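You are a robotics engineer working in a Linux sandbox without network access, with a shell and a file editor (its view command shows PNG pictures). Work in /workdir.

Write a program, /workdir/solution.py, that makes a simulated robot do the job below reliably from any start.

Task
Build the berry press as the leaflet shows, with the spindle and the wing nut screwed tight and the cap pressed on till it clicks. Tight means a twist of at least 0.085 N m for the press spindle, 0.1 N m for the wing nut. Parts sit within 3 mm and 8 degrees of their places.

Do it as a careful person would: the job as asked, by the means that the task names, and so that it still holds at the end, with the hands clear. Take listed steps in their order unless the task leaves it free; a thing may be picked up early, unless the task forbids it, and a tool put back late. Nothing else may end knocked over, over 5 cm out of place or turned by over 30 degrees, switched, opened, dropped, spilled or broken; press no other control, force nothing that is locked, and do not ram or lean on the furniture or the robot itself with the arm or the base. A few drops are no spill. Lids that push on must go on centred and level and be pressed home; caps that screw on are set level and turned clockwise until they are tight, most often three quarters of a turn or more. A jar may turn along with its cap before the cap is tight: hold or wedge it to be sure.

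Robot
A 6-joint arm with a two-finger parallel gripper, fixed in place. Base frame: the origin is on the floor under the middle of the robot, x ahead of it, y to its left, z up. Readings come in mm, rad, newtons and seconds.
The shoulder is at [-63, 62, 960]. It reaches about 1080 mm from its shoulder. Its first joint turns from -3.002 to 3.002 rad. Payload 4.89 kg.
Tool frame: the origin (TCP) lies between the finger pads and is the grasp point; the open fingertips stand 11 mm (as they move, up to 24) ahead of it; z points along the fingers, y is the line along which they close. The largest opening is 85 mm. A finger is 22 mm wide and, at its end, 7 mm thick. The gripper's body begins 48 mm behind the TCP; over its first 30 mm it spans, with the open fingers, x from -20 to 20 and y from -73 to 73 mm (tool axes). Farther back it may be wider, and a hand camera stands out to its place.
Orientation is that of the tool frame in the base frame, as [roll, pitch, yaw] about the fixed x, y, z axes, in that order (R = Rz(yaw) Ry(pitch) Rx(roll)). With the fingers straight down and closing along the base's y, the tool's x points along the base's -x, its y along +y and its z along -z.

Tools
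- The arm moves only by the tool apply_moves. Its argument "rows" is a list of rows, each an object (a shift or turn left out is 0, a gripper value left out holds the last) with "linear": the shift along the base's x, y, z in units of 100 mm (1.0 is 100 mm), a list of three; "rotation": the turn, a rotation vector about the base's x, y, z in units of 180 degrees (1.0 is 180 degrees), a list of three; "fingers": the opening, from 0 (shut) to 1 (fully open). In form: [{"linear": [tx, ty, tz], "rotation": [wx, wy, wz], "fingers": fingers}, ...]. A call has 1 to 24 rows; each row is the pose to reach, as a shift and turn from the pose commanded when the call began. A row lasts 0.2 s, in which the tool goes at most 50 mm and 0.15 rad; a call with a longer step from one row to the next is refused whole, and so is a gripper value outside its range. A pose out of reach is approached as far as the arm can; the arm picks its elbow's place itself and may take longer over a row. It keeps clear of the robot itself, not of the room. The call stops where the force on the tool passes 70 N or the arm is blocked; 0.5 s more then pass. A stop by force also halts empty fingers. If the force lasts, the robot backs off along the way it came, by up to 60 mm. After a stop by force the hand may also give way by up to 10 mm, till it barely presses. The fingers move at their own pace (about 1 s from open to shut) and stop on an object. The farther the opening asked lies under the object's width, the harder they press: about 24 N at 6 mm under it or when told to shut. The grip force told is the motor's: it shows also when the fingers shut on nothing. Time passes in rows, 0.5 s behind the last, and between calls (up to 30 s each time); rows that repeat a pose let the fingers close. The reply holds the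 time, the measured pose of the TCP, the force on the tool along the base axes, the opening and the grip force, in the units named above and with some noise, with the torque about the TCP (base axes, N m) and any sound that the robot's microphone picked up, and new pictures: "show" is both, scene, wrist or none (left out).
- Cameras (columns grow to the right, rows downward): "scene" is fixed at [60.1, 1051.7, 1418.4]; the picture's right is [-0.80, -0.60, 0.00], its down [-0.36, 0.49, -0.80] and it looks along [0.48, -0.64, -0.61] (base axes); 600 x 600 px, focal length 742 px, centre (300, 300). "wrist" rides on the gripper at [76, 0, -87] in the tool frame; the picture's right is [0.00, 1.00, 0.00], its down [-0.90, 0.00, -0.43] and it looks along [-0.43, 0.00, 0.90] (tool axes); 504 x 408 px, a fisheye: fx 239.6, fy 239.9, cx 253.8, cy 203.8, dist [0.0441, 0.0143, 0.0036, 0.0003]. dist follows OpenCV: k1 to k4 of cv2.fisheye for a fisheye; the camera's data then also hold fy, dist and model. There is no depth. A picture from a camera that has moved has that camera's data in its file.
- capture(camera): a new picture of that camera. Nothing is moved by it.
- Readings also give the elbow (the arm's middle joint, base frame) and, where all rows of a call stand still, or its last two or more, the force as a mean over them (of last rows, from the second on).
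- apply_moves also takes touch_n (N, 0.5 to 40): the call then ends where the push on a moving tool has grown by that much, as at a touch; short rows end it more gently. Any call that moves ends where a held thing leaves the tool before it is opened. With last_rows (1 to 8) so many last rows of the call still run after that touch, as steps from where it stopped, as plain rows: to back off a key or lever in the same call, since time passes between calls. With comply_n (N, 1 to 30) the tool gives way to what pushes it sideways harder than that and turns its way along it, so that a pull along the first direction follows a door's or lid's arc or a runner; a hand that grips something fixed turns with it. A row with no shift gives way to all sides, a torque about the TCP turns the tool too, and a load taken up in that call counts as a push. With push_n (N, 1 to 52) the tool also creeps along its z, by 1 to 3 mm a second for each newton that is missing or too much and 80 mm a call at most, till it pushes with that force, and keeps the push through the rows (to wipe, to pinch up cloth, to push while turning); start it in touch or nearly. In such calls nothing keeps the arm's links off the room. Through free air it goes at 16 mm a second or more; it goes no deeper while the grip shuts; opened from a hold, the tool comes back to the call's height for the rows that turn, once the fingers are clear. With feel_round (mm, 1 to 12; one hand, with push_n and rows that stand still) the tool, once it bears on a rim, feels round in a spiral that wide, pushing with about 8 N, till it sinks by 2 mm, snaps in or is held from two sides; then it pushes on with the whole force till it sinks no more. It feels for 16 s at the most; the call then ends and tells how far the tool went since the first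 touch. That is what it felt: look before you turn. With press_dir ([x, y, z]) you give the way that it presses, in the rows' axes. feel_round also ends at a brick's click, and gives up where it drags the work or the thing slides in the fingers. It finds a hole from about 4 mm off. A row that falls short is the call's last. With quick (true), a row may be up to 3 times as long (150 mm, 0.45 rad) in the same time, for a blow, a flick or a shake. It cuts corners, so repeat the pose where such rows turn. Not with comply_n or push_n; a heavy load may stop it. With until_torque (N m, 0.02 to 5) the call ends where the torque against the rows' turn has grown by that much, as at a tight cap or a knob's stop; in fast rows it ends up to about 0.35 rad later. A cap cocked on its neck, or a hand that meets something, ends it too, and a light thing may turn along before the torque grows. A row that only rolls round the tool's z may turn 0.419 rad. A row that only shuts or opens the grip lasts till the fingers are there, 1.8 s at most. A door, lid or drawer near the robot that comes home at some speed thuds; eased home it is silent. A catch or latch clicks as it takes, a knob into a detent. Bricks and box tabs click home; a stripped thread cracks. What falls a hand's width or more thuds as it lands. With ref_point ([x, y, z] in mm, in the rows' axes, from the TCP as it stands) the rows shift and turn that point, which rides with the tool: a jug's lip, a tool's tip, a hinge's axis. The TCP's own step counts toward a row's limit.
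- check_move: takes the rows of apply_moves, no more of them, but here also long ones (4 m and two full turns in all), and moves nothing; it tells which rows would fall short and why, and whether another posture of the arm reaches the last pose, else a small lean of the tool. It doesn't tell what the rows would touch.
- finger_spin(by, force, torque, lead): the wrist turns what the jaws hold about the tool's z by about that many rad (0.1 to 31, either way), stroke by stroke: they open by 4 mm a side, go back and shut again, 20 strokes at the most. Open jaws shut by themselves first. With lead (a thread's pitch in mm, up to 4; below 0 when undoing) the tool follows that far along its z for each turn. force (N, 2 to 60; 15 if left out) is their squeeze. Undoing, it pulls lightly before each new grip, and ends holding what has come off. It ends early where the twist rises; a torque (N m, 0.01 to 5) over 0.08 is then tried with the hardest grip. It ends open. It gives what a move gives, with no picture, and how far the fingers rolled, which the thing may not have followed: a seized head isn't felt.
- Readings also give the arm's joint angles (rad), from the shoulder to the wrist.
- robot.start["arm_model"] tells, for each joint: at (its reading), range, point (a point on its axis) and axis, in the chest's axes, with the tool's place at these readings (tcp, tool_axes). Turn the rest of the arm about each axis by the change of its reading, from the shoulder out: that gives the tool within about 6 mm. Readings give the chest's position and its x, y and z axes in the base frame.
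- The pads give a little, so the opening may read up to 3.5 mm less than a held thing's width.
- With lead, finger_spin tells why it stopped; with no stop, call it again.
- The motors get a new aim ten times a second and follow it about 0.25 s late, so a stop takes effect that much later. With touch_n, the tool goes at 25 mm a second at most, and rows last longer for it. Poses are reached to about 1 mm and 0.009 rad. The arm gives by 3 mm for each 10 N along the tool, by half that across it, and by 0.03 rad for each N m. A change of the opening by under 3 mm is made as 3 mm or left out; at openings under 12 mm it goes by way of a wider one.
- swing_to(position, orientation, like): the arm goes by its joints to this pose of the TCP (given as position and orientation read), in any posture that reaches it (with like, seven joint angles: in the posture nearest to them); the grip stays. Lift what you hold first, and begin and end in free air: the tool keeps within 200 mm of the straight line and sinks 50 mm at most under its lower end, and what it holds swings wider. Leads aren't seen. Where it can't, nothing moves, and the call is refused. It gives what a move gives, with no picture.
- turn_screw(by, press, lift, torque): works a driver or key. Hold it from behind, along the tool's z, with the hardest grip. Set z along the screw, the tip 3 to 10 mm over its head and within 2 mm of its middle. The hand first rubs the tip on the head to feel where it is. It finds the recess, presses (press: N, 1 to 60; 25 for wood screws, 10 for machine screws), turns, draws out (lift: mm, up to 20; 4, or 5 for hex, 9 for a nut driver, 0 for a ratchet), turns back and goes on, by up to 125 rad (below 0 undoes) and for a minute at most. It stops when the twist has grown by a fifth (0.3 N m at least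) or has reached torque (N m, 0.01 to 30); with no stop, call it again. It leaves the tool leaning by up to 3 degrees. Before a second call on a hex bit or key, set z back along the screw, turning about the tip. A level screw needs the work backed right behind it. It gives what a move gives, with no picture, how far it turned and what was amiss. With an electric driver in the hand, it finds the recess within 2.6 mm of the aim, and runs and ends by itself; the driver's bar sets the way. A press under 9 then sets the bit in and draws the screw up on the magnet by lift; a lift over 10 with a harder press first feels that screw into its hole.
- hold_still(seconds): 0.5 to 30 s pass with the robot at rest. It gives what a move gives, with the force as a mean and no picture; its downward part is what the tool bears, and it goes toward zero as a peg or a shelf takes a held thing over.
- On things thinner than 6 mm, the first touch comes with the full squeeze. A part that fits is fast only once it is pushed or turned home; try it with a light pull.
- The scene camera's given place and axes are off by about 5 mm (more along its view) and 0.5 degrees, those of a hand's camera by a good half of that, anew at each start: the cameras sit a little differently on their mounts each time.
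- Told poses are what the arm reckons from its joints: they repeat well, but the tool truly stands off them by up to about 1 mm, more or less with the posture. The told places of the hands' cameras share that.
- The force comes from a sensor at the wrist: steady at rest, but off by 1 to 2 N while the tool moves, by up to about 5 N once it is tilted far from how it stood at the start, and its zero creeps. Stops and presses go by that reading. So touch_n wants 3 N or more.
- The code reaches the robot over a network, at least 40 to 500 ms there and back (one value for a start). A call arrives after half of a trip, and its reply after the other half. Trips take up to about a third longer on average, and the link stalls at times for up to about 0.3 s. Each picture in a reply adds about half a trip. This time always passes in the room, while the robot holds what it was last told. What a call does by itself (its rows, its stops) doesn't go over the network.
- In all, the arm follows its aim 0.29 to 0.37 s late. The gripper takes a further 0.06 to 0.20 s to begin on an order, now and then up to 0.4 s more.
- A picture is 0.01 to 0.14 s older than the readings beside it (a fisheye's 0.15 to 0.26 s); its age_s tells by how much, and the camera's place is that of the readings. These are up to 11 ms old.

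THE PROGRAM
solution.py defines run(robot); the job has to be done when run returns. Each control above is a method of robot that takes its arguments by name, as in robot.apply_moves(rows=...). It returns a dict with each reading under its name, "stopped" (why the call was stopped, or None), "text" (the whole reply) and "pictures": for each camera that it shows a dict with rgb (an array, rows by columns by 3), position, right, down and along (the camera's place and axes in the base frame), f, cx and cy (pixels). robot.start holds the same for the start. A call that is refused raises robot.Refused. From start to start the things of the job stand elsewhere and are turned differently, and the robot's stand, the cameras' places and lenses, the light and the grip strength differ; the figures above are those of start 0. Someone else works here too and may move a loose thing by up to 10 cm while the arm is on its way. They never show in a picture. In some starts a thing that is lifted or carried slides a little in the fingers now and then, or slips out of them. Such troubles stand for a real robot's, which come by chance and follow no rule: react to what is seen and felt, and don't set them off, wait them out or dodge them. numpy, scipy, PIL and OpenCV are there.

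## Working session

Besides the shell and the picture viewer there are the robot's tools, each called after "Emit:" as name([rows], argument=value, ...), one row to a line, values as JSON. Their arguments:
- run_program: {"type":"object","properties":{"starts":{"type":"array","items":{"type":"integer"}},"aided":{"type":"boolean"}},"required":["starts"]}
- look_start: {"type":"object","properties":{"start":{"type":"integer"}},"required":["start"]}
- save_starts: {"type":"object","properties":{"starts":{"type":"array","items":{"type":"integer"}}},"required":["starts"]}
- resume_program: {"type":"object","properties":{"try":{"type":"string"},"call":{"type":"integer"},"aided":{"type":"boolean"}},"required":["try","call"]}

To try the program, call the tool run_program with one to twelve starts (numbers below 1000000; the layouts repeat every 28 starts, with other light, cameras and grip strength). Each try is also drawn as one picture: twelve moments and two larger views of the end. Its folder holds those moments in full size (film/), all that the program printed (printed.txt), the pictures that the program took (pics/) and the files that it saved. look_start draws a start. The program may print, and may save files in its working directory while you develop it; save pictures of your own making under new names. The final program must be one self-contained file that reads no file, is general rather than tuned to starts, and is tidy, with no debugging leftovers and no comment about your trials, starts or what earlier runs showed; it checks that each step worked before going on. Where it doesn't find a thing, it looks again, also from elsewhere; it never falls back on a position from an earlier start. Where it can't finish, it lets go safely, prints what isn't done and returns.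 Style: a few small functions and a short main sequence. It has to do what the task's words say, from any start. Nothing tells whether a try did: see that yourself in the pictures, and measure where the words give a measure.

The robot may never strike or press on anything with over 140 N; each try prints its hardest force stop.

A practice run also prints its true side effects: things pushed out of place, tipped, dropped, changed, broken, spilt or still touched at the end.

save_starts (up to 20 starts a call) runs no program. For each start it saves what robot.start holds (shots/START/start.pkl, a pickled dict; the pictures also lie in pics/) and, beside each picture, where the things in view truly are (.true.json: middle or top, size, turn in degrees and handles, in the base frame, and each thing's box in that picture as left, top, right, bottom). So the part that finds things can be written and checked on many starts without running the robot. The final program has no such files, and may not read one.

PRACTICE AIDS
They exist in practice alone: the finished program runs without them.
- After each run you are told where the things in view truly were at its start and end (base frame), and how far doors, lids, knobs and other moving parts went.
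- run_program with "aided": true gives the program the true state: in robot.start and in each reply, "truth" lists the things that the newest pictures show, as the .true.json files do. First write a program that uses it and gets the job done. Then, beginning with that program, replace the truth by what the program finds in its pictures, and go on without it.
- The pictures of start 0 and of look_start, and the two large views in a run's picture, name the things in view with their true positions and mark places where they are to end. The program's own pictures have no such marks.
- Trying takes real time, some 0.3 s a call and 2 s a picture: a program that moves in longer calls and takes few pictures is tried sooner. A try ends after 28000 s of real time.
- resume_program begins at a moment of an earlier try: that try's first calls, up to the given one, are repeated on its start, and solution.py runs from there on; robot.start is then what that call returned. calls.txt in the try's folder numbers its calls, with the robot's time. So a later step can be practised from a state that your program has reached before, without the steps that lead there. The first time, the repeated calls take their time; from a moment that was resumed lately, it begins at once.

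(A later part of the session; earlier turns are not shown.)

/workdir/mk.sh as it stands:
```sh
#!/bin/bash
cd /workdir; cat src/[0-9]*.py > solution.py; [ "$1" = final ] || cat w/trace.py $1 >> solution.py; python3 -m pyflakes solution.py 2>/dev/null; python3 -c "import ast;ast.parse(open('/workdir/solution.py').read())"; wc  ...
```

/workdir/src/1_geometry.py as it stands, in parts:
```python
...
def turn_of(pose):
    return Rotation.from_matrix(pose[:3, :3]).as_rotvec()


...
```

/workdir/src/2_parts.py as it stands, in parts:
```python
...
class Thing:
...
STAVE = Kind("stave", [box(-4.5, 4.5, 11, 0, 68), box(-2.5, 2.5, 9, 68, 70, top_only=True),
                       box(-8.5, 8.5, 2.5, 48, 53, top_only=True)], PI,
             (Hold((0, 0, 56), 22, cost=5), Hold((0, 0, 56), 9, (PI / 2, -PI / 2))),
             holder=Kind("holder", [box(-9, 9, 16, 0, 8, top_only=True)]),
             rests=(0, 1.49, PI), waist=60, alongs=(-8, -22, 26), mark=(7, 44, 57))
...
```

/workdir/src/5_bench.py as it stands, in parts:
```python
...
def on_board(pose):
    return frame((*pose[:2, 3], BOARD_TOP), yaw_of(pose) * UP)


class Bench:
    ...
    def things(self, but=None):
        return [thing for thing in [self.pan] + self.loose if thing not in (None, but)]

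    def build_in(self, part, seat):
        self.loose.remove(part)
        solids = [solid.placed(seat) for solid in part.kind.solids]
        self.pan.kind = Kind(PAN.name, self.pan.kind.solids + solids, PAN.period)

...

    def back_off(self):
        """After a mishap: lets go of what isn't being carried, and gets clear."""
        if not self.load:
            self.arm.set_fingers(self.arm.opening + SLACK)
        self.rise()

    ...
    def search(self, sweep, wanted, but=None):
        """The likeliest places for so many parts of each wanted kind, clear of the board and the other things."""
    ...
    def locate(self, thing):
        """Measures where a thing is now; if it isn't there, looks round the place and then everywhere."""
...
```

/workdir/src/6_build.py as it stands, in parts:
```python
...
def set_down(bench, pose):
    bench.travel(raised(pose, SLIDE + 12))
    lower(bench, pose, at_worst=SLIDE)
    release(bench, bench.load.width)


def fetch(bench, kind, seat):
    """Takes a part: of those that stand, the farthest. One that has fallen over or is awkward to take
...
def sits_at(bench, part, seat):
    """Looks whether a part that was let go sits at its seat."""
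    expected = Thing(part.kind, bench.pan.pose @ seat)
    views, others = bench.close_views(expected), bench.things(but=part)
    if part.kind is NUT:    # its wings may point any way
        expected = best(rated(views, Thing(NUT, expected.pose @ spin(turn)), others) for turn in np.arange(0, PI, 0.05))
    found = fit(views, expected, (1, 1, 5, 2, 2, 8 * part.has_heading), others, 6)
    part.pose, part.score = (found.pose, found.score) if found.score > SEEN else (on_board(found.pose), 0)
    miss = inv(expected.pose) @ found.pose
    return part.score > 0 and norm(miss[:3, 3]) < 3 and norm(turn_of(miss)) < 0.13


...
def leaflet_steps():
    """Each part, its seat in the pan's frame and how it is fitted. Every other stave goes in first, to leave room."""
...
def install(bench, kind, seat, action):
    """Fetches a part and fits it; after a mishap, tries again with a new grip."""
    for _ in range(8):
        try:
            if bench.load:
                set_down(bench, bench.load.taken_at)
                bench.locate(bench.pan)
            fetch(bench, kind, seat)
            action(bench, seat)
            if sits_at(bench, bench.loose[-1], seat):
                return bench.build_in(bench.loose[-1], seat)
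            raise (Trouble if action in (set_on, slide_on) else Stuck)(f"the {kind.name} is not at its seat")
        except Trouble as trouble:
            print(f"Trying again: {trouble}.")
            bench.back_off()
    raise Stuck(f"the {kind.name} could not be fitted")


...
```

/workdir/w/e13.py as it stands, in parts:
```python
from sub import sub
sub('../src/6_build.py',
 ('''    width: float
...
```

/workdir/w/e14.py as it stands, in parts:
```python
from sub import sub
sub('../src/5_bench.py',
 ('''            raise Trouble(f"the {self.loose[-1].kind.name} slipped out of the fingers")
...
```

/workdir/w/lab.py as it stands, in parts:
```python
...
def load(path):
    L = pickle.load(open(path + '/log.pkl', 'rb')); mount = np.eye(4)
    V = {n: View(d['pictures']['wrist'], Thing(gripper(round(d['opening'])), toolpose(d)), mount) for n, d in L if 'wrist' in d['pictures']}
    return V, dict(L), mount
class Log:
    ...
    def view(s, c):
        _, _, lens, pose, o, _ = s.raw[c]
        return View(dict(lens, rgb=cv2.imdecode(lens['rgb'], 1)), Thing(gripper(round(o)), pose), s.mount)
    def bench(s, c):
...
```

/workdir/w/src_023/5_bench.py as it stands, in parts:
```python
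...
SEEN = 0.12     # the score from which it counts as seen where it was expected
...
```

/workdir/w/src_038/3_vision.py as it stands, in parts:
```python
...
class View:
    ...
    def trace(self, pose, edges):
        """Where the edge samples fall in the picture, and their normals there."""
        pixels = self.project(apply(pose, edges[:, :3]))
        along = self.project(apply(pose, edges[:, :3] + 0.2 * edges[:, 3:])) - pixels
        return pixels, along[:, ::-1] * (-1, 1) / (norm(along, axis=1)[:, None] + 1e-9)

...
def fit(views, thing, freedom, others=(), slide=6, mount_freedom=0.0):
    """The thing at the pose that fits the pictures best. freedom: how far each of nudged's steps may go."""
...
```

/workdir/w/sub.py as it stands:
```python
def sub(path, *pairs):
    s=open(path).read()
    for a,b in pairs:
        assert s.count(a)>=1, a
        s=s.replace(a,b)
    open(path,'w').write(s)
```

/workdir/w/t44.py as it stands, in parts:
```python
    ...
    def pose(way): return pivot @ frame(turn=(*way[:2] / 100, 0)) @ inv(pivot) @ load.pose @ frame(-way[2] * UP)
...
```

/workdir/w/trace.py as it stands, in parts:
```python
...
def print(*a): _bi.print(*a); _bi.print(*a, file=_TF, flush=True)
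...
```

```bash
cd /workdir/w && cat > t110.py <<'E'
from lab import *
import re
res=[]
for st in (182,183,184,185,186,187):
    L=Log(f'035_start{st}')
    cs=[int(m.group(1)) for l in open(f'../runs/035_start{st}/trace.txt') if (m:=re.search(r'c(\d+)\]\s+SITS stave',l))]
    steps=leaflet_steps()[:10]
    for n,c in enumerate(cs[:9]):
        ids=[i for i in L.ids if i<=c][-2:]
        b=L.bench(ids[-1]); views=[L.view(i) for i in ids]
        for kind,seat,_ in steps[n+1:]:
            if norm(seat[:3,3]-steps[n][1][:3,3])>35: continue
            exp=Thing(STAVE,b.pan.pose@seat)
            f=fit(views,exp,(1,1,5,2,2,8),b.things(),6)
            miss=inv(exp.pose)@f.pose
            res.append((f.score,norm(miss[:3,3]),norm(turn_of(miss))))
res=np.array(res); print(len(res)); print(res[np.argsort(-res[:,0])][:12])
E
python3 t110.py
```

```text
60
[[ 0.13 10.96  0.08]
 [ 0.13  5.61  0.07]
 [ 0.12 11.9   0.02]
 [ 0.12  8.75  0.05]
 [ 0.12  7.77  0.07]
 [ 0.11 14.93  0.02]
 [ 0.11  3.18  0.09]
 [ 0.1   5.1   0.07]
 [ 0.1   5.98  0.05]
 [ 0.09  3.5   0.04]
 [ 0.09  2.33  0.08]
 [ 0.08 10.88  0.06]]
```

```bash
cd /workdir && for k in stave hoop spindle plate block washer wing cap; do echo -n "$k: "; grep -h "SITS $k" runs/0{27,34,35}_start*/trace.txt | grep True | awk '{print $NF}' | sort -n | awk '{a[NR]=$1} END {print NR, a[1], a[2], a[3], a[int(NR/2)], a[NR]}'; done; grep -h SITS runs/0{27,34,35,39,40,41}_start*/trace.txt | grep False | cut -c1-150
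```

```text
stave: 360 0.21 0.26 0.26 0.40 0.58
hoop: 36 0.50 0.51 0.51 0.55 0.59
spindle: 35 0.35 0.38 0.39 0.45 0.52
plate: 35 0.60 0.62 0.62 0.64 0.68
block: 70 0.38 0.39 0.39 0.46 0.58
washer: 34 0.44 0.46 0.46 0.53 0.62
wing: 34 0.34 0.35 0.36 0.39 0.44
cap: 34 0.35 0.36 0.38 0.45 0.55
[ 338.6 c141]   SITS stave False d[ -0.3  -0.4 -10.9] r[ 0.8 -1.2 -4.4] s -0.01
```

```bash
cd /workdir && cp -r src w/src_041 && cd w && python3 - <<'E'
from sub import sub
sub('../src/6_build.py',
("""    part.pose, part.score = (found.pose, found.score) if found.score > SEEN else (on_board(found.pose), 0)
""","""    part.pose, part.score = (found.pose, found.score) if found.score > SEEN else (on_board(part.pose), 0)
"""),
("""    \"\"\"Fetches a part and fits it; after a mishap, tries again with a new grip.\"\"\"
    for _ in range(8):
        try:
            if bench.load:
                set_down(bench, bench.load.taken_at)
                bench.locate(bench.pan)
            fetch(bench, kind, seat)
            action(bench, seat)
            if sits_at(bench, bench.loose[-1], seat):
                return bench.build_in(bench.loose[-1], seat)
            raise (Trouble if action in (set_on, slide_on) else Stuck)(f"the {kind.name} is not at its seat")
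""","""    \"\"\"Fetches a part and fits it; after a mishap, tries again with a new grip.\"\"\"
    sits_loosely = action in (set_on, slide_on)
    for _ in range(8):
        try:
            if bench.load:
                set_down(bench, bench.load.taken_at)
                bench.locate(bench.pan)
            for part in bench.loose:    # one that was dropped over the pan may have fallen into place
                if sits_loosely and part.kind is kind and bench.is_lost_at_pan(part) and sits_at(bench, part, seat):
                    return bench.build_in(part, seat)
            fetch(bench, kind, seat)
            action(bench, seat)
            if sits_at(bench, bench.loose[-1], seat):
                return bench.build_in(bench.loose[-1], seat)
            raise (Trouble if sits_loosely else Stuck)(f"the {kind.name} is not at its seat")
"""))
sub('../src/5_bench.py',
("""    def back_off(self):
""","""    def is_lost_at_pan(self, part):
        return part.score == 0 and norm(part.at - self.pan.at) <= 100

    def back_off(self):
"""))
E
cd ..; python3 w/t82.py 039 | tail -8;  python3 w/t82.py 040 | tail -14; python3 w/t82.py 041 | tail -14
```

```text
041_start170 slip pan [91.6 12.2  8.4 48.  31.5 14.9] holder [ 6.4  6.9 18.9  8.9 12.9  7.9  7.9  5.3  6.9 10.9 19.  11.3 28.  11.3 19.5]Traceback (most recent call last):
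  File "/workdir/w/t82.py", line 11, in <module>
    ids=[i for i in L.ids if i<=c][-2:]; st=L.raw[[i for i in L.ids if i>c][0]][5]
                                                  ~~~~~~~~~~~~~~~~~~~~~~~~~^^^
IndexError: list index out of range
Traceback (most recent call last):
  File "/workdir/w/t82.py", line 11, in <module>
    ids=[i for i in L.ids if i<=c][-2:]; st=L.raw[[i for i in L.ids if i>c][0]][5]
                                                  ~~~~~~~~~~~~~~~~~~~~~~~~~^^^
IndexError: list index out of range
Traceback (most recent call last):
  File "/workdir/w/t82.py", line 11, in <module>
    ids=[i for i in L.ids if i<=c][-2:]; st=L.raw[[i for i in L.ids if i>c][0]][5]
                                                  ~~~~~~~~~~~~~~~~~~~~~~~~~^^^
IndexError: list index out of range
```

```bash
cd /workdir && cat w/t82.py
```

```text
# way up of every stave as it sat in the pan: contrast at the stud's place against the mirrored place
exec(open('/workdir/w/lab.py').read())
import re
def contrast(views,way,x=7,z0=44,z1=57):
    lines=np.linspace([(-x,0,z0),(x,0,z0)],[(-x,0,z1),(x,0,z1)],40)
    return sum((np.diff(sample(v.image,v.project(apply(way.pose,lines))),axis=0)**2).sum() for v in views)
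allr=[]; allh=[]
for d in sorted(sum((glob.glob(f'/workdir/runs/{r}_*/log.pkl') for r in sys.argv[1:]),[])):
    run=d.split('/')[3]; tr=open(f'/workdir/runs/{run}/trace.txt').read(); L=Log(run); r=[]; h=[]
    for k,c in enumerate(int(c) for c in re.findall(r'c(\d+)\]   SITS stave True',tr)):
        ids=[i for i in L.ids if i<=c][-2:]; st=L.raw[[i for i in L.ids if i>c][0]][5]
        s=Thing(STAVE,L.raw[ids[0]][5]['pan']@st['built'][k][1]); V=[L.view(i) for i in ids]
        r.append(contrast(V,s)/contrast(V,end_for_end(s)))
    for c,at in re.findall(r'c(\d+)\] measure True stave \[([^\]]*)\] yaw \S+ tilt 0.0',tr):
        c=int(c); ids=[i for i in L.ids if i<=c][-2:]; st=L.raw[[i for i in L.ids if i>c][0]][5]; at=np.array(at.split(),float)
        p=[p for n,p in st['loose'] if n=='stave' and norm(p[:3,3]-at)<0.3]
        if p: s=Thing(STAVE,p[0]); V=[L.view(i) for i in ids]; h.append(contrast(V,s)/contrast(V,end_for_end(s)))
    allr+=r; allh+=h
    if min(r)<1.5 or min(h)<1.5 or 'stave slipped' in tr: print(run,'slip'*('stave slipped' in tr),'pan',np.round(r,1),'holder',np.round(h,1))
print(np.percentile(allr,[0,1,5,25,50]),np.percentile(allh,[0,1,5,25,50]),len(allr))
```

```bash
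cd /workdir && sed -i 's/st=L.raw\[\[i for i in L.ids if i>c\]\[0\]\]\[5\]$/st=None/; s/s=Thing(STAVE,L.raw\[ids\[0\]\]\[5\]\[.pan.\]@st\[.built.\]\[k\]\[1\])/s=Thing(STAVE,L.raw[ids[0]][5]["pan"]@leaflet_steps()[k][1])/; s/st=L.raw\[\[i for i in L.ids if i>c\]\[0\]\]\[5\]; at/st=L.raw[([i for i in L.ids if i>c]+L.ids[-1:])[0]][5]; at/' w/t82.py && python3 w/t82.py 039 040 041 2>&1 | cut -c1-120
```

```text
039_start171 slip pan [14.4 25.7 37.3 42.  26.  10.7  6.   7.3 20.4 15.9] holder [22.7 27.1 39.8 43.8 10.7 10.1  7.8  8.
039_start174 slip pan [ 46.2   3.4   7.5  29.1   6.8 175.1  66.5  64.6   2.1] holder [48.7 31.3 33.9  6.7 19.4  6.6 20. 
039_start177 slip pan [ 22.5  29.8  22.5 125.2  44.2  48.6] holder [15.6 28.3 15.9  4.1  7.   5.6 49. ]
039_start180 slip pan [77.1 22.1 11.1 18.3 12.7 69.8] holder [37.9  7.   5.7  5.3  7.9 10.8  8.3 22.1 11.8 10.2]
039_start183 slip pan [ 3.2  3.1 28.6  7.9 53.9 25.6] holder [ 2.8  2.9  7.   7.   8.4 14.7 11.7  6.4]
039_start189 slip pan [42.6  5.3 38.3 26.3 23.8 28.2 15.1 37.2  6.4] holder [21.4  3.6  3.3  9.6  3.3  3.5 18.2  5.7  9.
040_start170 slip pan [60.8  8.2  5.6 88.3 28.6 15.1 53.4 41.5  3.8 16.4] holder [ 9.1  5.  44.6 12.5 19.1  6.1 10.3  7.
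040_start171 slip pan [12.  22.8 20.2 74.6  9.3  9.2 11.4  9.7 20.2 25.5] holder [36.5 10.1 15.7 27.2  4.8  5.4  7.6  6.
040_start172 slip pan [29.   1.5 11.8 48.2 35.2 14.4 14.9 18.8  5.8 16.8] holder [30.2 24.4 27.9 10.5 10.6 10.4 11.4  7.
040_start174 slip pan [ 42.4   8.5   6.3 124.1  21.   73.8  29.4  88.3   3.4   6.1] holder [81.6 28.6 33.2  2.7 13.5 13.
040_start175 slip pan [  3.7   4.9  23.2  38.1 128.7  10.7  53.8   9.4   4.3 214.3] holder [ 4.  10.  11.  10.7 17.8 12.
040_start177 slip pan [20.1 57.7 29.3  7.  20.  42.5  5.4 13.2] holder [14.2  5.4  8.2 19.5  3.6 15.4 14.3  8.  13.7 12.
040_start180 slip pan [ 23.    7.1  14.4  30.4  12.4 154.6  21.9  89.    8.1   5.3] holder [51.3  3.2  7.8  3.8  8.3  5.
040_start183 slip pan [ 5.1  4.7 33.7  8.6 89.3 39.5 73.1  2.6  4.4 30.2] holder [ 2.9  3.   5.1 10.4 10.  12.4 16.7  8.
040_start184 slip pan [ 50.3   5.2  17.   16.   51.  143.   38.3  45.1  11.4] holder [ 3.9  8.4 15.3 11.1 11.3 16.9  5.8
040_start187 slip pan [69.8 41.2 41.6  5.9 14.9  4.7  9.6 20.4 53.5 35. ] holder [11.4 17.  21.8 21.2  4.   5.4  7.4  5.
040_start189 slip pan [ 52.9  16.8  28.4  26.7  80.1  11.6 173.9  12.6   9.4  27.2] holder [22.2  7.8  3.4 11.4  6.3  7.
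040_start190 slip pan [ 2.7  4.9 19.7 14.8 53.4 36.7 83.5  2.5  4.2 77.1] holder [23.7  3.4 10.2  8.5  5.   8.6  4.4  4.
041_start170 slip pan [91.6 12.2  8.4 48.  31.5 14.9] holder [ 6.4  6.9 18.9  8.9 12.9  7.9  7.9  5.3  6.9 10.9 19.  11.
041_start173 slip pan [ 2.2 10.6 17.7 28.7 47.5 24.5 33.2  2.   4.8 19.3] holder [ 6.9 11.6  7.5  6.8 12.8  5.3 12.7  8.
041_start174 slip pan [ 23.7   4.4  12.8  29.5   7.2 199.3  32.5 118.5   2.2   5.1] holder [63.7 29.6 37.7 24.2  9.8 11.
041_start176 slip pan [3.5] holder [40.5  4.2  4.5  4.   5.9  7.   3.8]
041_start178 slip pan [ 49.2  26.   25.   21.   98.9 146.1  83.7  69.3   9.2   4.6] holder [ 8.6  7.4  9.4  7.2  7.1 11.
041_start179 slip pan [36.2  3.5 27.9 12.  34.9 69.5 35.8 16.3 21.4 22.6] holder [23.1 12.9 11.3  2.8  8.1  8.5 15.3  8.
041_start181 slip pan [ 9.8  4.7 47.7 14.1 63.4 45.3 45.4  1.5  3. ] holder [ 37.4  50.3  41.8  48.2  14.2   4.6   8.6  
041_start182 slip pan [ 6.5 50.5 32.6  3.5 61.6  9.7 47.2 13.9 66.9  3.8] holder [79.8 44.6 13.8  3.4  3.8 19.1  6.9 10.
041_start184 slip pan [54.2  4.  16.7 59.9 53.6 50.1 29.6  7.8] holder [ 6.  11.6 13.5 26.9 18.2 19.6 11.2 10.4 19.6]
041_start185 slip pan [21.4  3.5 16.5 68.9 16.1 26.4  7.  31.5 16.1 16.9] holder [42.9 15.1 13.1 16.3  7.9 17.  12.3 10.
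041_start187 slip pan [47.4 28.2 39.6  1.3 12.3 10.7  9.2 56.2 24.8] holder [ 5.5 14.  26.1 15.6  5.5  5.4  4.8  6.2  6.
041_start191 slip pan [ 6.  32.   2.7  3.4 22.   4.3 53.  85.  79.4  1.7] holder [ 6.5  4.2  5.8  5.7 17.9 16.7  5.9 18.
[ 1.34  1.59  3.1   8.72 21.65] [ 2.68  2.94  3.81  6.8  10.08] 266
```

```bash
cd /workdir && ./mk.sh && cp -r src w/src_042; awk 'length>120' src/*.py
```

```text
1497 solution.py
```

Emit:
run_program(starts=[193,194,195,196,197,198,199,200,201,202,203,204])

```text
start 193: the program ran to its end; ended at 1068 s after 481 calls; force stops 0; side effects: none; picture: runs/042_start193/film.png
truly, at the start (base frame, mm): iron press pan middle [467.0, 520.0, 769.0], turned -161.0 degrees; oak stave middle [379.0, 851.0, 785.0], turned 0.0 degrees; oak stave middle [379.0, 806.0, 785.0], turned 0.0 degrees; oak stave middle [378.0, 761.0, 785.0], turned 0.0 degrees; oak stave middle [378.0, 716.0, 785.0], turned 0.0 degrees; oak stave middle [378.0, 671.0, 785.0], turned 0.0 degrees; oak stave middle [439.0, 850.0, 785.0], turned 0.0 degrees; oak stave middle [439.0, 805.0, 785.0], turned 0.0 degrees; oak stave middle [438.0, 760.0, 785.0], turned 0.0 degrees; oak stave middle [438.0, 715.0, 785.0], turned 0.0 degrees; oak stave middle [438.0, 670.0, 785.0], turned 0.0 degrees; steel hoop middle [548.0, 760.0, 757.0], turned -90.0 degrees; pressing plate middle [418.0, 112.0, 778.0], turned 95.0 degrees; pressing block middle [451.0, 355.0, 757.0], turned -90.0 degrees; pressing block middle [381.0, 356.0, 757.0], turned -90.0 degrees; thrust washer middle [354.0, 217.0, 754.0], turned -137.0 degrees
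truly, at the end (base frame, mm): iron press pan middle [467.0, 519.0, 769.0], turned -161.0 degrees; oak stave middle [471.0, 462.0, 809.0], turned 1.0 degrees; oak stave middle [497.0, 550.0, 809.0], turned -35.0 degrees; oak stave middle [443.0, 470.0, 809.0], turned -35.0 degrees; oak stave middle [516.0, 526.0, 809.0], turned 109.0 degrees; oak stave middle [423.0, 524.0, 809.0], turned 73.0 degrees; oak stave middle [424.0, 494.0, 809.0], turned -70.0 degrees; oak stave middle [516.0, 496.0, 809.0], turned 73.0 degrees; oak stave middle [440.0, 549.0, 809.0], turned 37.0 degrees; oak stave middle [499.0, 472.0, 809.0], turned 37.0 degrees; oak stave middle [469.0, 559.0, 809.0], turned 1.0 degrees; steel hoop middle [470.0, 510.0, 835.0], turned 19.0 degrees; pressing plate middle [469.0, 510.0, 817.0], turned 147.0 degrees; pressing block middle [470.0, 510.0, 857.0], turned -161.0 degrees; pressing block middle [470.0, 510.0, 871.0], turned -71.0 degrees; thrust washer middle [470.0, 510.0, 882.0], turned -117.0 degrees
The press is built.

start 194: the program ran to its end; ended at 1190 s after 522 calls; force stops 0; side effects: none; picture: runs/042_start194/film.png
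truly, at the start (base frame, mm): iron press pan middle [325.0, 554.0, 769.0], turned 81.0 degrees; oak stave middle [325.0, 850.0, 785.0], turned 0.0 degrees; oak stave middle [325.0, 805.0, 785.0], turned 0.0 degrees; oak stave middle [325.0, 760.0, 785.0], turned 0.0 degrees; oak stave middle [325.0, 715.0, 785.0], turned 0.0 degrees; oak stave middle [325.0, 670.0, 785.0], turned 0.0 degrees; oak stave middle [385.0, 850.0, 785.0], turned 0.0 degrees; oak stave middle [385.0, 805.0, 785.0], turned 0.0 degrees; oak stave middle [385.0, 760.0, 785.0], turned 0.0 degrees; oak stave middle [385.0, 715.0, 785.0], turned 0.0 degrees; oak stave middle [385.0, 670.0, 785.0], turned 0.0 degrees; steel hoop middle [495.0, 760.0, 757.0], turned -90.0 degrees; pressing plate middle [505.0, 260.0, 783.0], turned -90.0 degrees; pressing block middle [400.0, 355.0, 757.0], turned -90.0 degrees; pressing block middle [299.0, 343.0, 757.0], turned 125.0 degrees; thrust washer middle [400.0, 265.0, 754.0], turned -90.0 degrees
truly, at the end (base frame, mm): iron press pan middle [325.0, 555.0, 769.0], turned 81.0 degrees; oak stave middle [272.0, 578.0, 809.0], turned 63.0 degrees; oak stave middle [337.0, 513.0, 809.0], turned 27.0 degrees; oak stave middle [293.0, 600.0, 809.0], turned 27.0 degrees; oak stave middle [307.0, 509.0, 809.0], turned -9.0 degrees; oak stave middle [349.0, 591.0, 809.0], turned 135.0 degrees; oak stave middle [322.0, 605.0, 809.0], turned -10.0 degrees; oak stave middle [280.0, 523.0, 809.0], turned 135.0 degrees; oak stave middle [363.0, 564.0, 809.0], turned 99.0 degrees; oak stave middle [267.0, 550.0, 809.0], turned 99.0 degrees; oak stave middle [358.0, 535.0, 809.0], turned 63.0 degrees; steel hoop middle [315.0, 558.0, 835.0], turned 81.0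 degrees; pressing plate middle [314.0, 557.0, 817.0], turned -77.0 degrees; pressing block middle [315.0, 556.0, 857.0], turned -100.0 degrees; pressing block middle [315.0, 557.0, 871.0], turned -10.0 degrees; thrust washer middle [314.0, 557.0, 882.0], turned -68.0 degrees
The press is built.

start 195: the program ran to its end; ended at 1137 s after 483 calls; force stops 0; side effects: none; picture: runs/042_start195/film.png
truly, at the start (base frame, mm): iron press pan middle [583.0, 448.0, 769.0], turned -5.0 degrees; oak stave middle [475.0, 800.0, 785.0], turned 0.0 degrees; oak stave middle [475.0, 755.0, 785.0], turned 0.0 degrees; oak stave middle [475.0, 710.0, 785.0], turned 0.0 degrees; oak stave middle [475.0, 665.0, 785.0], turned 0.0 degrees; oak stave middle [475.0, 620.0, 785.0], turned 0.0 degrees; oak stave middle [535.0, 800.0, 785.0], turned 0.0 degrees; oak stave middle [535.0, 755.0, 785.0], turned 0.0 degrees; oak stave middle [535.0, 710.0, 785.0], turned 0.0 degrees; oak stave middle [535.0, 665.0, 785.0], turned 0.0 degrees; oak stave middle [535.0, 620.0, 785.0], turned 0.0 degrees; steel hoop middle [645.0, 710.0, 757.0], turned -90.0 degrees; pressing plate middle [655.0, 210.0, 783.0], turned -90.0 degrees; pressing block middle [550.0, 305.0, 757.0], turned -90.0 degrees; pressing block middle [446.0, 366.0, 757.0], turned -128.0 degrees; thrust washer middle [550.0, 215.0, 754.0], turned -90.0 degrees
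truly, at the end (base frame, mm): iron press pan middle [583.0, 448.0, 769.0], turned -5.0 degrees; oak stave middle [603.0, 502.0, 809.0], turned -23.0 degrees; oak stave middle [542.0, 432.0, 809.0], turned -59.0 degrees; oak stave middle [625.0, 482.0, 809.0], turned -59.0 degrees; oak stave middle [535.0, 463.0, 809.0], turned 85.0 degrees; oak stave middle [620.0, 426.0, 809.0], turned 49.0 degrees; oak stave middle [632.0, 454.0, 809.0], turned 85.0 degrees; oak stave middle [547.0, 490.0, 809.0], turned 49.0 degrees; oak stave middle [595.0, 411.0, 809.0], turned 13.0 degrees; oak stave middle [572.0, 505.0, 809.0], turned 13.0 degrees; oak stave middle [564.0, 413.0, 809.0], turned -23.0 degrees; steel hoop middle [583.0, 458.0, 835.0], turned -5.0 degrees; pressing plate middle [584.0, 458.0, 817.0], turned -65.0 degrees; pressing block middle [584.0, 458.0, 857.0], turned 175.0 degrees; pressing block middle [583.0, 458.0, 871.0], turned -95.0 degrees; thrust washer middle [583.0, 458.0, 882.0], turned -66.0 degrees
The press is built.

start 196: the program ran to its end; ended at 1115 s after 477 calls; force stops 0; side effects: none; picture: runs/042_start196/film.png
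truly, at the start (base frame, mm): iron press pan middle [494.0, 429.0, 769.0], turned 26.0 degrees; oak stave middle [413.0, 750.0, 785.0], turned 1.0 degrees; oak stave middle [414.0, 705.0, 785.0], turned 1.0 degrees; oak stave middle [414.0, 660.0, 785.0], turned 1.0 degrees; oak stave middle [415.0, 615.0, 785.0], turned 1.0 degrees; oak stave middle [416.0, 570.0, 785.0], turned 1.0 degrees; oak stave middle [473.0, 751.0, 785.0], turned 1.0 degrees; oak stave middle [474.0, 706.0, 785.0], turned 1.0 degrees; oak stave middle [474.0, 661.0, 785.0], turned 1.0 degrees; oak stave middle [475.0, 616.0, 785.0], turned 1.0 degrees; oak stave middle [476.0, 571.0, 785.0], turned 1.0 degrees; steel hoop middle [584.0, 663.0, 757.0], turned -89.0 degrees; pressing plate middle [602.0, 163.0, 783.0], turned -89.0 degrees; pressing block middle [496.0, 256.0, 757.0], turned -89.0 degrees; pressing block middle [394.0, 250.0, 757.0], turned -7.0 degrees; thrust washer middle [604.0, 58.0, 754.0], turned -32.0 degrees
truly, at the end (base frame, mm): iron press pan middle [494.0, 429.0, 769.0], turned 26.0 degrees; oak stave middle [484.0, 487.0, 809.0], turned 8.0 degrees; oak stave middle [467.0, 396.0, 809.0], turned -28.0 degrees; oak stave middle [512.0, 481.0, 809.0], turned -28.0 degrees; oak stave middle [446.0, 417.0, 809.0], turned 116.0 degrees; oak stave middle [538.0, 430.0, 809.0], turned 80.0 degrees; oak stave middle [533.0, 460.0, 809.0], turned 116.0 degrees; oak stave middle [442.0, 447.0, 809.0], turned 80.0 degrees; oak stave middle [524.0, 403.0, 809.0], turned 44.0 degrees; oak stave middle [456.0, 473.0, 809.0], turned 44.0 degrees; oak stave middle [497.0, 390.0, 809.0], turned 8.0 degrees; steel hoop middle [490.0, 439.0, 835.0], turned 26.0 degrees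; pressing plate middle [490.0, 438.0, 817.0], turned -79.0 degrees; pressing block middle [491.0, 439.0, 857.0], turned -154.0 degrees; pressing block middle [490.0, 438.0, 871.0], turned 116.0 degrees; thrust washer middle [491.0, 438.0, 882.0], turned -6.0 degrees
The press is built.

start 197: the program ran to its end; ended at 1060 s after 482 calls; force stops 0; side effects: none; picture: runs/042_start197/film.png
truly, at the start (base frame, mm): iron press pan middle [386.0, 595.0, 769.0], turned -72.0 degrees; oak stave middle [375.0, 900.0, 785.0], turned 0.0 degrees; oak stave middle [375.0, 855.0, 785.0], turned 0.0 degrees; oak stave middle [375.0, 810.0, 785.0], turned 0.0 degrees; oak stave middle [375.0, 765.0, 785.0], turned 0.0 degrees; oak stave middle [375.0, 720.0, 785.0], turned 0.0 degrees; oak stave middle [435.0, 900.0, 785.0], turned 0.0 degrees; oak stave middle [435.0, 855.0, 785.0], turned 0.0 degrees; oak stave middle [435.0, 810.0, 785.0], turned 0.0 degrees; oak stave middle [435.0, 765.0, 785.0], turned 0.0 degrees; oak stave middle [435.0, 720.0, 785.0], turned 0.0 degrees; steel hoop middle [545.0, 810.0, 757.0], turned -90.0 degrees; pressing plate middle [555.0, 310.0, 783.0], turned -90.0 degrees; pressing block middle [450.0, 405.0, 757.0], turned -90.0 degrees; pressing block middle [380.0, 405.0, 757.0], turned -90.0 degrees; thrust washer middle [351.0, 300.0, 754.0], turned -26.0 degrees
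truly, at the end (base frame, mm): iron press pan middle [385.0, 595.0, 769.0], turned -72.0 degrees; oak stave middle [444.0, 598.0, 809.0], turned -90.0 degrees; oak stave middle [356.0, 627.0, 809.0], turned -126.0 degrees; oak stave middle [434.0, 570.0, 809.0], turned 54.0 degrees; oak stave middle [380.0, 644.0, 809.0], turned 18.0 degrees; oak stave middle [380.0, 552.0, 809.0], turned -18.0 degrees; oak stave middle [410.0, 552.0, 809.0], turned 18.0 degrees; oak stave middle [410.0, 644.0, 809.0], turned -18.0 degrees; oak stave middle [356.0, 570.0, 809.0], turned 126.0 degrees; oak stave middle [434.0, 627.0, 809.0], turned 126.0 degrees; oak stave middle [346.0, 599.0, 809.0], turned 90.0 degrees; steel hoop middle [395.0, 599.0, 835.0], turned 108.0 degrees; pressing plate middle [394.0, 598.0, 817.0], turned -72.0 degrees; pressing block middle [395.0, 598.0, 857.0], turned -72.0 degrees; pressing block middle [395.0, 598.0, 871.0], turned -162.0 degrees; thrust washer middle [394.0, 598.0, 882.0], turned -39.0 degrees
The press is built.

start 198: the program ran to its end; ended at 1290 s after 495 calls; force stops 0; side effects: none; picture: runs/042_start198/film.png
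truly, at the start (base frame, mm): iron press pan middle [539.0, 530.0, 769.0], turned -60.0 degrees; oak stave middle [475.0, 850.0, 785.0], turned 0.0 degrees; oak stave middle [475.0, 805.0, 785.0], turned 0.0 degrees; oak stave middle [475.0, 760.0, 785.0], turned 0.0 degrees; oak stave middle [475.0, 715.0, 785.0], turned 0.0 degrees; oak stave middle [475.0, 670.0, 785.0], turned 0.0 degrees; oak stave middle [535.0, 850.0, 785.0], turned 0.0 degrees; oak stave middle [535.0, 805.0, 785.0], turned 0.0 degrees; oak stave middle [535.0, 760.0, 785.0], turned 0.0 degrees; oak stave middle [535.0, 715.0, 785.0], turned 0.0 degrees; oak stave middle [535.0, 670.0, 785.0], turned 0.0 degrees; steel hoop middle [645.0, 760.0, 757.0], turned -90.0 degrees; pressing plate middle [628.0, 125.0, 779.0], turned -80.0 degrees; pressing block middle [550.0, 355.0, 757.0], turned -90.0 degrees; pressing block middle [445.0, 359.0, 757.0], turned -133.0 degrees; thrust washer middle [436.0, 296.0, 754.0], turned 14.0 degrees
truly, at the end (base frame, mm): iron press pan middle [540.0, 531.0, 769.0], turned -60.0 degrees; oak stave middle [596.0, 546.0, 809.0], turned -78.0 degrees; oak stave middle [503.0, 556.0, 809.0], turned -114.0 degrees; oak stave middle [593.0, 517.0, 809.0], turned 66.0 degrees; oak stave middle [524.0, 578.0, 809.0], turned 30.0 degrees; oak stave middle [543.0, 488.0, 809.0], turned -6.0 degrees; oak stave middle [573.0, 494.0, 809.0], turned -150.0 degrees; oak stave middle [554.0, 583.0, 809.0], turned -6.0 degrees; oak stave middle [516.0, 500.0, 809.0], turned -42.0 degrees; oak stave middle [581.0, 572.0, 809.0], turned -42.0 degrees; oak stave middle [501.0, 525.0, 809.0], turned 103.0 degrees; steel hoop middle [548.0, 537.0, 835.0], turned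 120.0 degrees; pressing plate middle [548.0, 536.0, 817.0], turned -45.0 degrees; pressing block middle [549.0, 536.0, 857.0], turned -60.0 degrees; pressing block middle [548.0, 536.0, 871.0], turned -150.0 degrees; thrust washer middle [548.0, 536.0, 882.0], turned -1.0 degrees
The press is built.

start 199: the program ran to its end; ended at 1141 s after 498 calls; force stops 0; side effects: none; picture: runs/042_start199/film.png
truly, at the start (base frame, mm): iron press pan middle [533.0, 615.0, 769.0], turned -90.0 degrees; oak stave middle [375.0, 900.0, 785.0], turned 0.0 degrees; oak stave middle [375.0, 855.0, 785.0], turned 0.0 degrees; oak stave middle [375.0, 810.0, 785.0], turned 0.0 degrees; oak stave middle [375.0, 765.0, 785.0], turned 0.0 degrees; oak stave middle [375.0, 720.0, 785.0], turned 0.0 degrees; oak stave middle [435.0, 900.0, 785.0], turned 0.0 degrees; oak stave middle [435.0, 855.0, 785.0], turned 0.0 degrees; oak stave middle [435.0, 810.0, 785.0], turned 0.0 degrees; oak stave middle [435.0, 765.0, 785.0], turned 0.0 degrees; oak stave middle [435.0, 720.0, 785.0], turned 0.0 degrees; steel hoop middle [545.0, 810.0, 757.0], turned -90.0 degrees; pressing plate middle [555.0, 310.0, 783.0], turned -90.0 degrees; pressing block middle [450.0, 405.0, 757.0], turned -90.0 degrees; pressing block middle [340.0, 422.0, 757.0], turned -24.0 degrees; thrust washer middle [525.0, 192.0, 750.0], turned -121.0 degrees
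truly, at the end (base frame, mm): iron press pan middle [533.0, 615.0, 769.0], turned -90.0 degrees; oak stave middle [590.0, 600.0, 809.0], turned -108.0 degrees; oak stave middle [515.0, 654.0, 809.0], turned 36.0 degrees; oak stave middle [572.0, 575.0, 809.0], turned 36.0 degrees; oak stave middle [543.0, 663.0, 809.0], turned 0.0 degrees; oak stave middle [515.0, 576.0, 809.0], turned -36.0 degrees; oak stave middle [544.0, 566.0, 809.0], turned 180.0 degrees; oak stave middle [572.0, 654.0, 809.0], turned -36.0 degrees; oak stave middle [498.0, 600.0, 809.0], turned 108.0 degrees; oak stave middle [590.0, 630.0, 809.0], turned 108.0 degrees; oak stave middle [498.0, 630.0, 809.0], turned 72.0 degrees; steel hoop middle [545.0, 614.0, 835.0], turned 90.0 degrees; pressing plate middle [544.0, 615.0, 817.0], turned -90.0 degrees; pressing block middle [544.0, 615.0, 857.0], turned -90.0 degrees; pressing block middle [543.0, 615.0, 871.0], turned 0.0 degrees; thrust washer middle [544.0, 615.0, 882.0], turned -174.0 degrees
The press is built.

start 200: the program ran to its end; ended at 1070 s after 479 calls; force stops 0; side effects: none; picture: runs/042_start200/film.png
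truly, at the start (base frame, mm): iron press pan middle [644.0, 557.0, 769.0], turned -90.0 degrees; oak stave middle [475.0, 850.0, 785.0], turned 0.0 degrees; oak stave middle [475.0, 805.0, 785.0], turned 0.0 degrees; oak stave middle [475.0, 760.0, 785.0], turned 0.0 degrees; oak stave middle [475.0, 715.0, 785.0], turned 0.0 degrees; oak stave middle [475.0, 670.0, 785.0], turned 0.0 degrees; oak stave middle [535.0, 850.0, 785.0], turned 0.0 degrees; oak stave middle [535.0, 805.0, 785.0], turned 0.0 degrees; oak stave middle [535.0, 760.0, 785.0], turned 0.0 degrees; oak stave middle [535.0, 715.0, 785.0], turned 0.0 degrees; oak stave middle [535.0, 670.0, 785.0], turned 0.0 degrees; steel hoop middle [645.0, 760.0, 757.0], turned -90.0 degrees; pressing plate middle [507.0, 116.0, 778.0], turned 79.0 degrees; pressing block middle [550.0, 355.0, 757.0], turned -90.0 degrees; pressing block middle [443.0, 387.0, 757.0], turned -14.0 degrees; thrust washer middle [617.0, 97.0, 744.0], turned -49.0 degrees
truly, at the end (base frame, mm): iron press pan middle [644.0, 557.0, 769.0], turned -90.0 degrees; oak stave middle [700.0, 541.0, 809.0], turned -108.0 degrees; oak stave middle [626.0, 596.0, 809.0], turned 36.0 degrees; oak stave middle [683.0, 517.0, 809.0], turned 36.0 degrees; oak stave middle [654.0, 606.0, 809.0], turned 0.0 degrees; oak stave middle [626.0, 518.0, 809.0], turned -36.0 degrees; oak stave middle [654.0, 508.0, 809.0], turned 180.0 degrees; oak stave middle [683.0, 596.0, 809.0], turned -36.0 degrees; oak stave middle [608.0, 542.0, 809.0], turned 108.0 degrees; oak stave middle [700.0, 571.0, 809.0], turned 108.0 degrees; oak stave middle [608.0, 572.0, 809.0], turned 72.0 degrees; steel hoop middle [654.0, 557.0, 835.0], turned 90.0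 degrees; pressing plate middle [654.0, 556.0, 817.0], turned 104.0 degrees; pressing block middle [654.0, 557.0, 857.0], turned -91.0 degrees; pressing block middle [654.0, 557.0, 871.0], turned 0.0 degrees; thrust washer middle [654.0, 556.0, 882.0], turned -48.0 degrees
The press is built.

start 201: the program ran to its end; ended at 1157 s after 478 calls; force stops 0; side effects: none; picture: runs/042_start201/film.png
truly, at the start (base frame, mm): iron press pan middle [516.0, 410.0, 769.0], turned -13.0 degrees; oak stave middle [425.0, 750.0, 785.0], turned 0.0 degrees; oak stave middle [425.0, 705.0, 785.0], turned 0.0 degrees; oak stave middle [425.0, 660.0, 785.0], turned 0.0 degrees; oak stave middle [425.0, 615.0, 785.0], turned 0.0 degrees; oak stave middle [425.0, 570.0, 785.0], turned 0.0 degrees; oak stave middle [485.0, 750.0, 785.0], turned 0.0 degrees; oak stave middle [485.0, 705.0, 785.0], turned 0.0 degrees; oak stave middle [485.0, 660.0, 785.0], turned 0.0 degrees; oak stave middle [485.0, 615.0, 785.0], turned 0.0 degrees; oak stave middle [485.0, 570.0, 785.0], turned 0.0 degrees; steel hoop middle [595.0, 660.0, 757.0], turned -90.0 degrees; pressing plate middle [605.0, 160.0, 783.0], turned -90.0 degrees; pressing block middle [500.0, 255.0, 757.0], turned -90.0 degrees; pressing block middle [395.0, 259.0, 757.0], turned 75.0 degrees; thrust washer middle [500.0, 165.0, 754.0], turned -90.0 degrees
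truly, at the end (base frame, mm): iron press pan middle [516.0, 410.0, 769.0], turned -13.0 degrees; oak stave middle [543.0, 462.0, 809.0], turned -31.0 degrees; oak stave middle [473.0, 402.0, 809.0], turned 113.0 degrees; oak stave middle [562.0, 439.0, 809.0], turned 113.0 degrees; oak stave middle [471.0, 431.0, 809.0], turned 77.0 degrees; oak stave middle [550.0, 383.0, 809.0], turned 41.0 degrees; oak stave middle [565.0, 409.0, 809.0], turned 77.0 degrees; oak stave middle [486.0, 457.0, 809.0], turned 41.0 degrees; oak stave middle [522.0, 372.0, 809.0], turned 5.0 degrees; oak stave middle [514.0, 469.0, 809.0], turned 5.0 degrees; oak stave middle [493.0, 379.0, 809.0], turned -31.0 degrees; steel hoop middle [519.0, 420.0, 835.0], turned -13.0 degrees; pressing plate middle [518.0, 420.0, 817.0], turned -88.0 degrees; pressing block middle [518.0, 420.0, 857.0], turned 167.0 degrees; pressing block middle [517.0, 420.0, 871.0], turned 77.0 degrees; thrust washer middle [518.0, 421.0, 882.0], turned -73.0 degrees
The press is built.

start 202: the program ran to its end; ended at 1135 s after 483 calls; force stops 0; side effects: none; picture: runs/042_start202/film.png
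truly, at the start (base frame, mm): iron press pan middle [529.0, 539.0, 769.0], turned -63.0 degrees; oak stave middle [475.0, 850.0, 785.0], turned 0.0 degrees; oak stave middle [475.0, 805.0, 785.0], turned 0.0 degrees; oak stave middle [475.0, 760.0, 785.0], turned 0.0 degrees; oak stave middle [475.0, 715.0, 785.0], turned 0.0 degrees; oak stave middle [475.0, 670.0, 785.0], turned 0.0 degrees; oak stave middle [535.0, 850.0, 785.0], turned 0.0 degrees; oak stave middle [535.0, 805.0, 785.0], turned 0.0 degrees; oak stave middle [535.0, 760.0, 785.0], turned 0.0 degrees; oak stave middle [535.0, 715.0, 785.0], turned 0.0 degrees; oak stave middle [535.0, 670.0, 785.0], turned 0.0 degrees; steel hoop middle [645.0, 760.0, 757.0], turned -90.0 degrees; pressing plate middle [655.0, 260.0, 783.0], turned -90.0 degrees; pressing block middle [550.0, 355.0, 757.0], turned -90.0 degrees; pressing block middle [447.0, 385.0, 757.0], turned 28.0 degrees; thrust washer middle [575.0, 77.0, 744.0], turned -22.0 degrees
truly, at the end (base frame, mm): iron press pan middle [529.0, 539.0, 769.0], turned -63.0 degrees; oak stave middle [587.0, 551.0, 809.0], turned -81.0 degrees; oak stave middle [495.0, 567.0, 809.0], turned -117.0 degrees; oak stave middle [582.0, 522.0, 809.0], turned 63.0 degrees; oak stave middle [517.0, 588.0, 809.0], turned 27.0 degrees; oak stave middle [531.0, 496.0, 809.0], turned -9.0 degrees; oak stave middle [560.0, 501.0, 809.0], turned 27.0 degrees; oak stave middle [547.0, 591.0, 809.0], turned -9.0 degrees; oak stave middle [504.0, 510.0, 809.0], turned -45.0 degrees; oak stave middle [573.0, 578.0, 809.0], turned -45.0 degrees; oak stave middle [490.0, 536.0, 809.0], turned 99.0 degrees; steel hoop middle [539.0, 545.0, 835.0], turned 117.0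 degrees; pressing plate middle [538.0, 543.0, 817.0], turned -64.0 degrees; pressing block middle [539.0, 543.0, 857.0], turned -64.0 degrees; pressing block middle [539.0, 544.0, 871.0], turned 26.0 degrees; thrust washer middle [539.0, 544.0, 882.0], turned 15.0 degrees
The press is built.

start 203: the program ran to its end; ended at 2281 s after 976 calls; force stops 0; side effects: none; picture: runs/042_start203/film.png
truly, at the start (base frame, mm): iron press pan middle [533.0, 491.0, 769.0], turned -9.0 degrees; oak stave middle [375.0, 800.0, 785.0], turned 0.0 degrees; oak stave middle [375.0, 755.0, 785.0], turned 0.0 degrees; oak stave middle [375.0, 710.0, 785.0], turned 0.0 degrees; oak stave middle [375.0, 665.0, 785.0], turned 0.0 degrees; oak stave middle [375.0, 620.0, 785.0], turned 0.0 degrees; oak stave middle [435.0, 800.0, 785.0], turned 0.0 degrees; oak stave middle [435.0, 755.0, 785.0], turned 0.0 degrees; oak stave middle [435.0, 710.0, 785.0], turned 0.0 degrees; oak stave middle [435.0, 665.0, 785.0], turned 0.0 degrees; oak stave middle [435.0, 620.0, 785.0], turned 0.0 degrees; steel hoop middle [545.0, 710.0, 757.0], turned -90.0 degrees; pressing plate middle [555.0, 210.0, 783.0], turned -90.0 degrees; pressing block middle [450.0, 305.0, 757.0], turned -90.0 degrees; pressing block middle [346.0, 362.0, 757.0], turned -151.0 degrees; thrust washer middle [450.0, 215.0, 754.0], turned -90.0 degrees
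truly, at the end (base frame, mm): iron press pan middle [534.0, 491.0, 769.0], turned -9.0 degrees; oak stave middle [556.0, 544.0, 809.0], turned -27.0 degrees; oak stave middle [389.0, 715.0, 783.0], turned 7.0 degrees; oak stave middle [375.0, 700.0, 784.0], turned 0.0 degrees; oak stave middle [527.0, 549.0, 809.0], turned -171.0 degrees; oak stave middle [543.0, 453.0, 809.0], turned 9.0 degrees; oak stave middle [583.0, 494.0, 809.0], turned 81.0 degrees; oak stave middle [500.0, 535.0, 809.0], turned -135.0 degrees; oak stave middle [492.0, 479.0, 809.0], turned 117.0 degrees; oak stave middle [578.0, 523.0, 809.0], turned 117.0 degrees; oak stave middle [487.0, 509.0, 809.0], turned 81.0 degrees; steel hoop middle [545.0, 710.0, 757.0], turned -90.0 degrees; pressing plate middle [555.0, 210.0, 783.0], turned -90.0 degrees; pressing block middle [450.0, 305.0, 757.0], turned -90.0 degrees; pressing block middle [346.0, 362.0, 757.0], turned -151.0 degrees; thrust washer middle [450.0, 215.0, 754.0], turned -90.0 degrees
Trying again: the stave slipped out of the fingers.
Trying again: the stave slipped out of the fingers.
Trying again: the fingers missed the stave.
Trying again: the stave was not found.
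Trying again: the stave was not found.
Trying again: the stave was not found.
Trying again: the stave was not found.
Trying again: the stave was not found.
Trying again: the stave was not found.
Trying again: the stave was not found.
Trying again: the stave was not found.
Stopped: the stave could not be fitted. Not done: stave, stave, hoop, spindle, plate, block, block, washer, wing nut, cap.

start 204: the program ran to its end; ended at 1101 s after 480 calls; force stops 0; side effects: none; picture: runs/042_start204/film.png
truly, at the start (base frame, mm): iron press pan middle [531.0, 548.0, 769.0], turned -172.0 degrees; oak stave middle [375.0, 850.0, 785.0], turned 0.0 degrees; oak stave middle [375.0, 805.0, 785.0], turned 0.0 degrees; oak stave middle [375.0, 760.0, 785.0], turned 0.0 degrees; oak stave middle [375.0, 715.0, 785.0], turned 0.0 degrees; oak stave middle [375.0, 670.0, 785.0], turned 0.0 degrees; oak stave middle [435.0, 850.0, 785.0], turned 0.0 degrees; oak stave middle [435.0, 805.0, 785.0], turned 0.0 degrees; oak stave middle [435.0, 760.0, 785.0], turned 0.0 degrees; oak stave middle [435.0, 715.0, 785.0], turned 0.0 degrees; oak stave middle [435.0, 670.0, 785.0], turned 0.0 degrees; steel hoop middle [545.0, 760.0, 757.0], turned -90.0 degrees; pressing plate middle [430.0, 109.0, 773.0], turned 87.0 degrees; pressing block middle [450.0, 355.0, 757.0], turned -90.0 degrees; pressing block middle [380.0, 355.0, 757.0], turned -90.0 degrees; thrust washer middle [556.0, 145.0, 751.0], turned 72.0 degrees
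truly, at the end (base frame, mm): iron press pan middle [531.0, 548.0, 769.0], turned -172.0 degrees; oak stave middle [524.0, 490.0, 809.0], turned -10.0 degrees; oak stave middle [566.0, 572.0, 809.0], turned -46.0 degrees; oak stave middle [497.0, 504.0, 809.0], turned -46.0 degrees; oak stave middle [580.0, 544.0, 809.0], turned 98.0 degrees; oak stave middle [489.0, 560.0, 809.0], turned 62.0 degrees; oak stave middle [484.0, 531.0, 809.0], turned -82.0 degrees; oak stave middle [575.0, 515.0, 809.0], turned 62.0 degrees; oak stave middle [511.0, 582.0, 809.0], turned 26.0 degrees; oak stave middle [553.0, 494.0, 809.0], turned 26.0 degrees; steel hoop middle [531.0, 538.0, 835.0], turned 8.0 degrees; pressing plate middle [532.0, 538.0, 817.0], turned 124.0 degrees; pressing block middle [533.0, 538.0, 857.0], turned -172.0 degrees; pressing block middle [532.0, 538.0, 871.0], turned -82.0 degrees; thrust washer middle [533.0, 538.0, 882.0], turned 52.0 degrees; wing nut middle [532.0, 538.0, 894.0], turned -119.0 degrees
The press is built.
```

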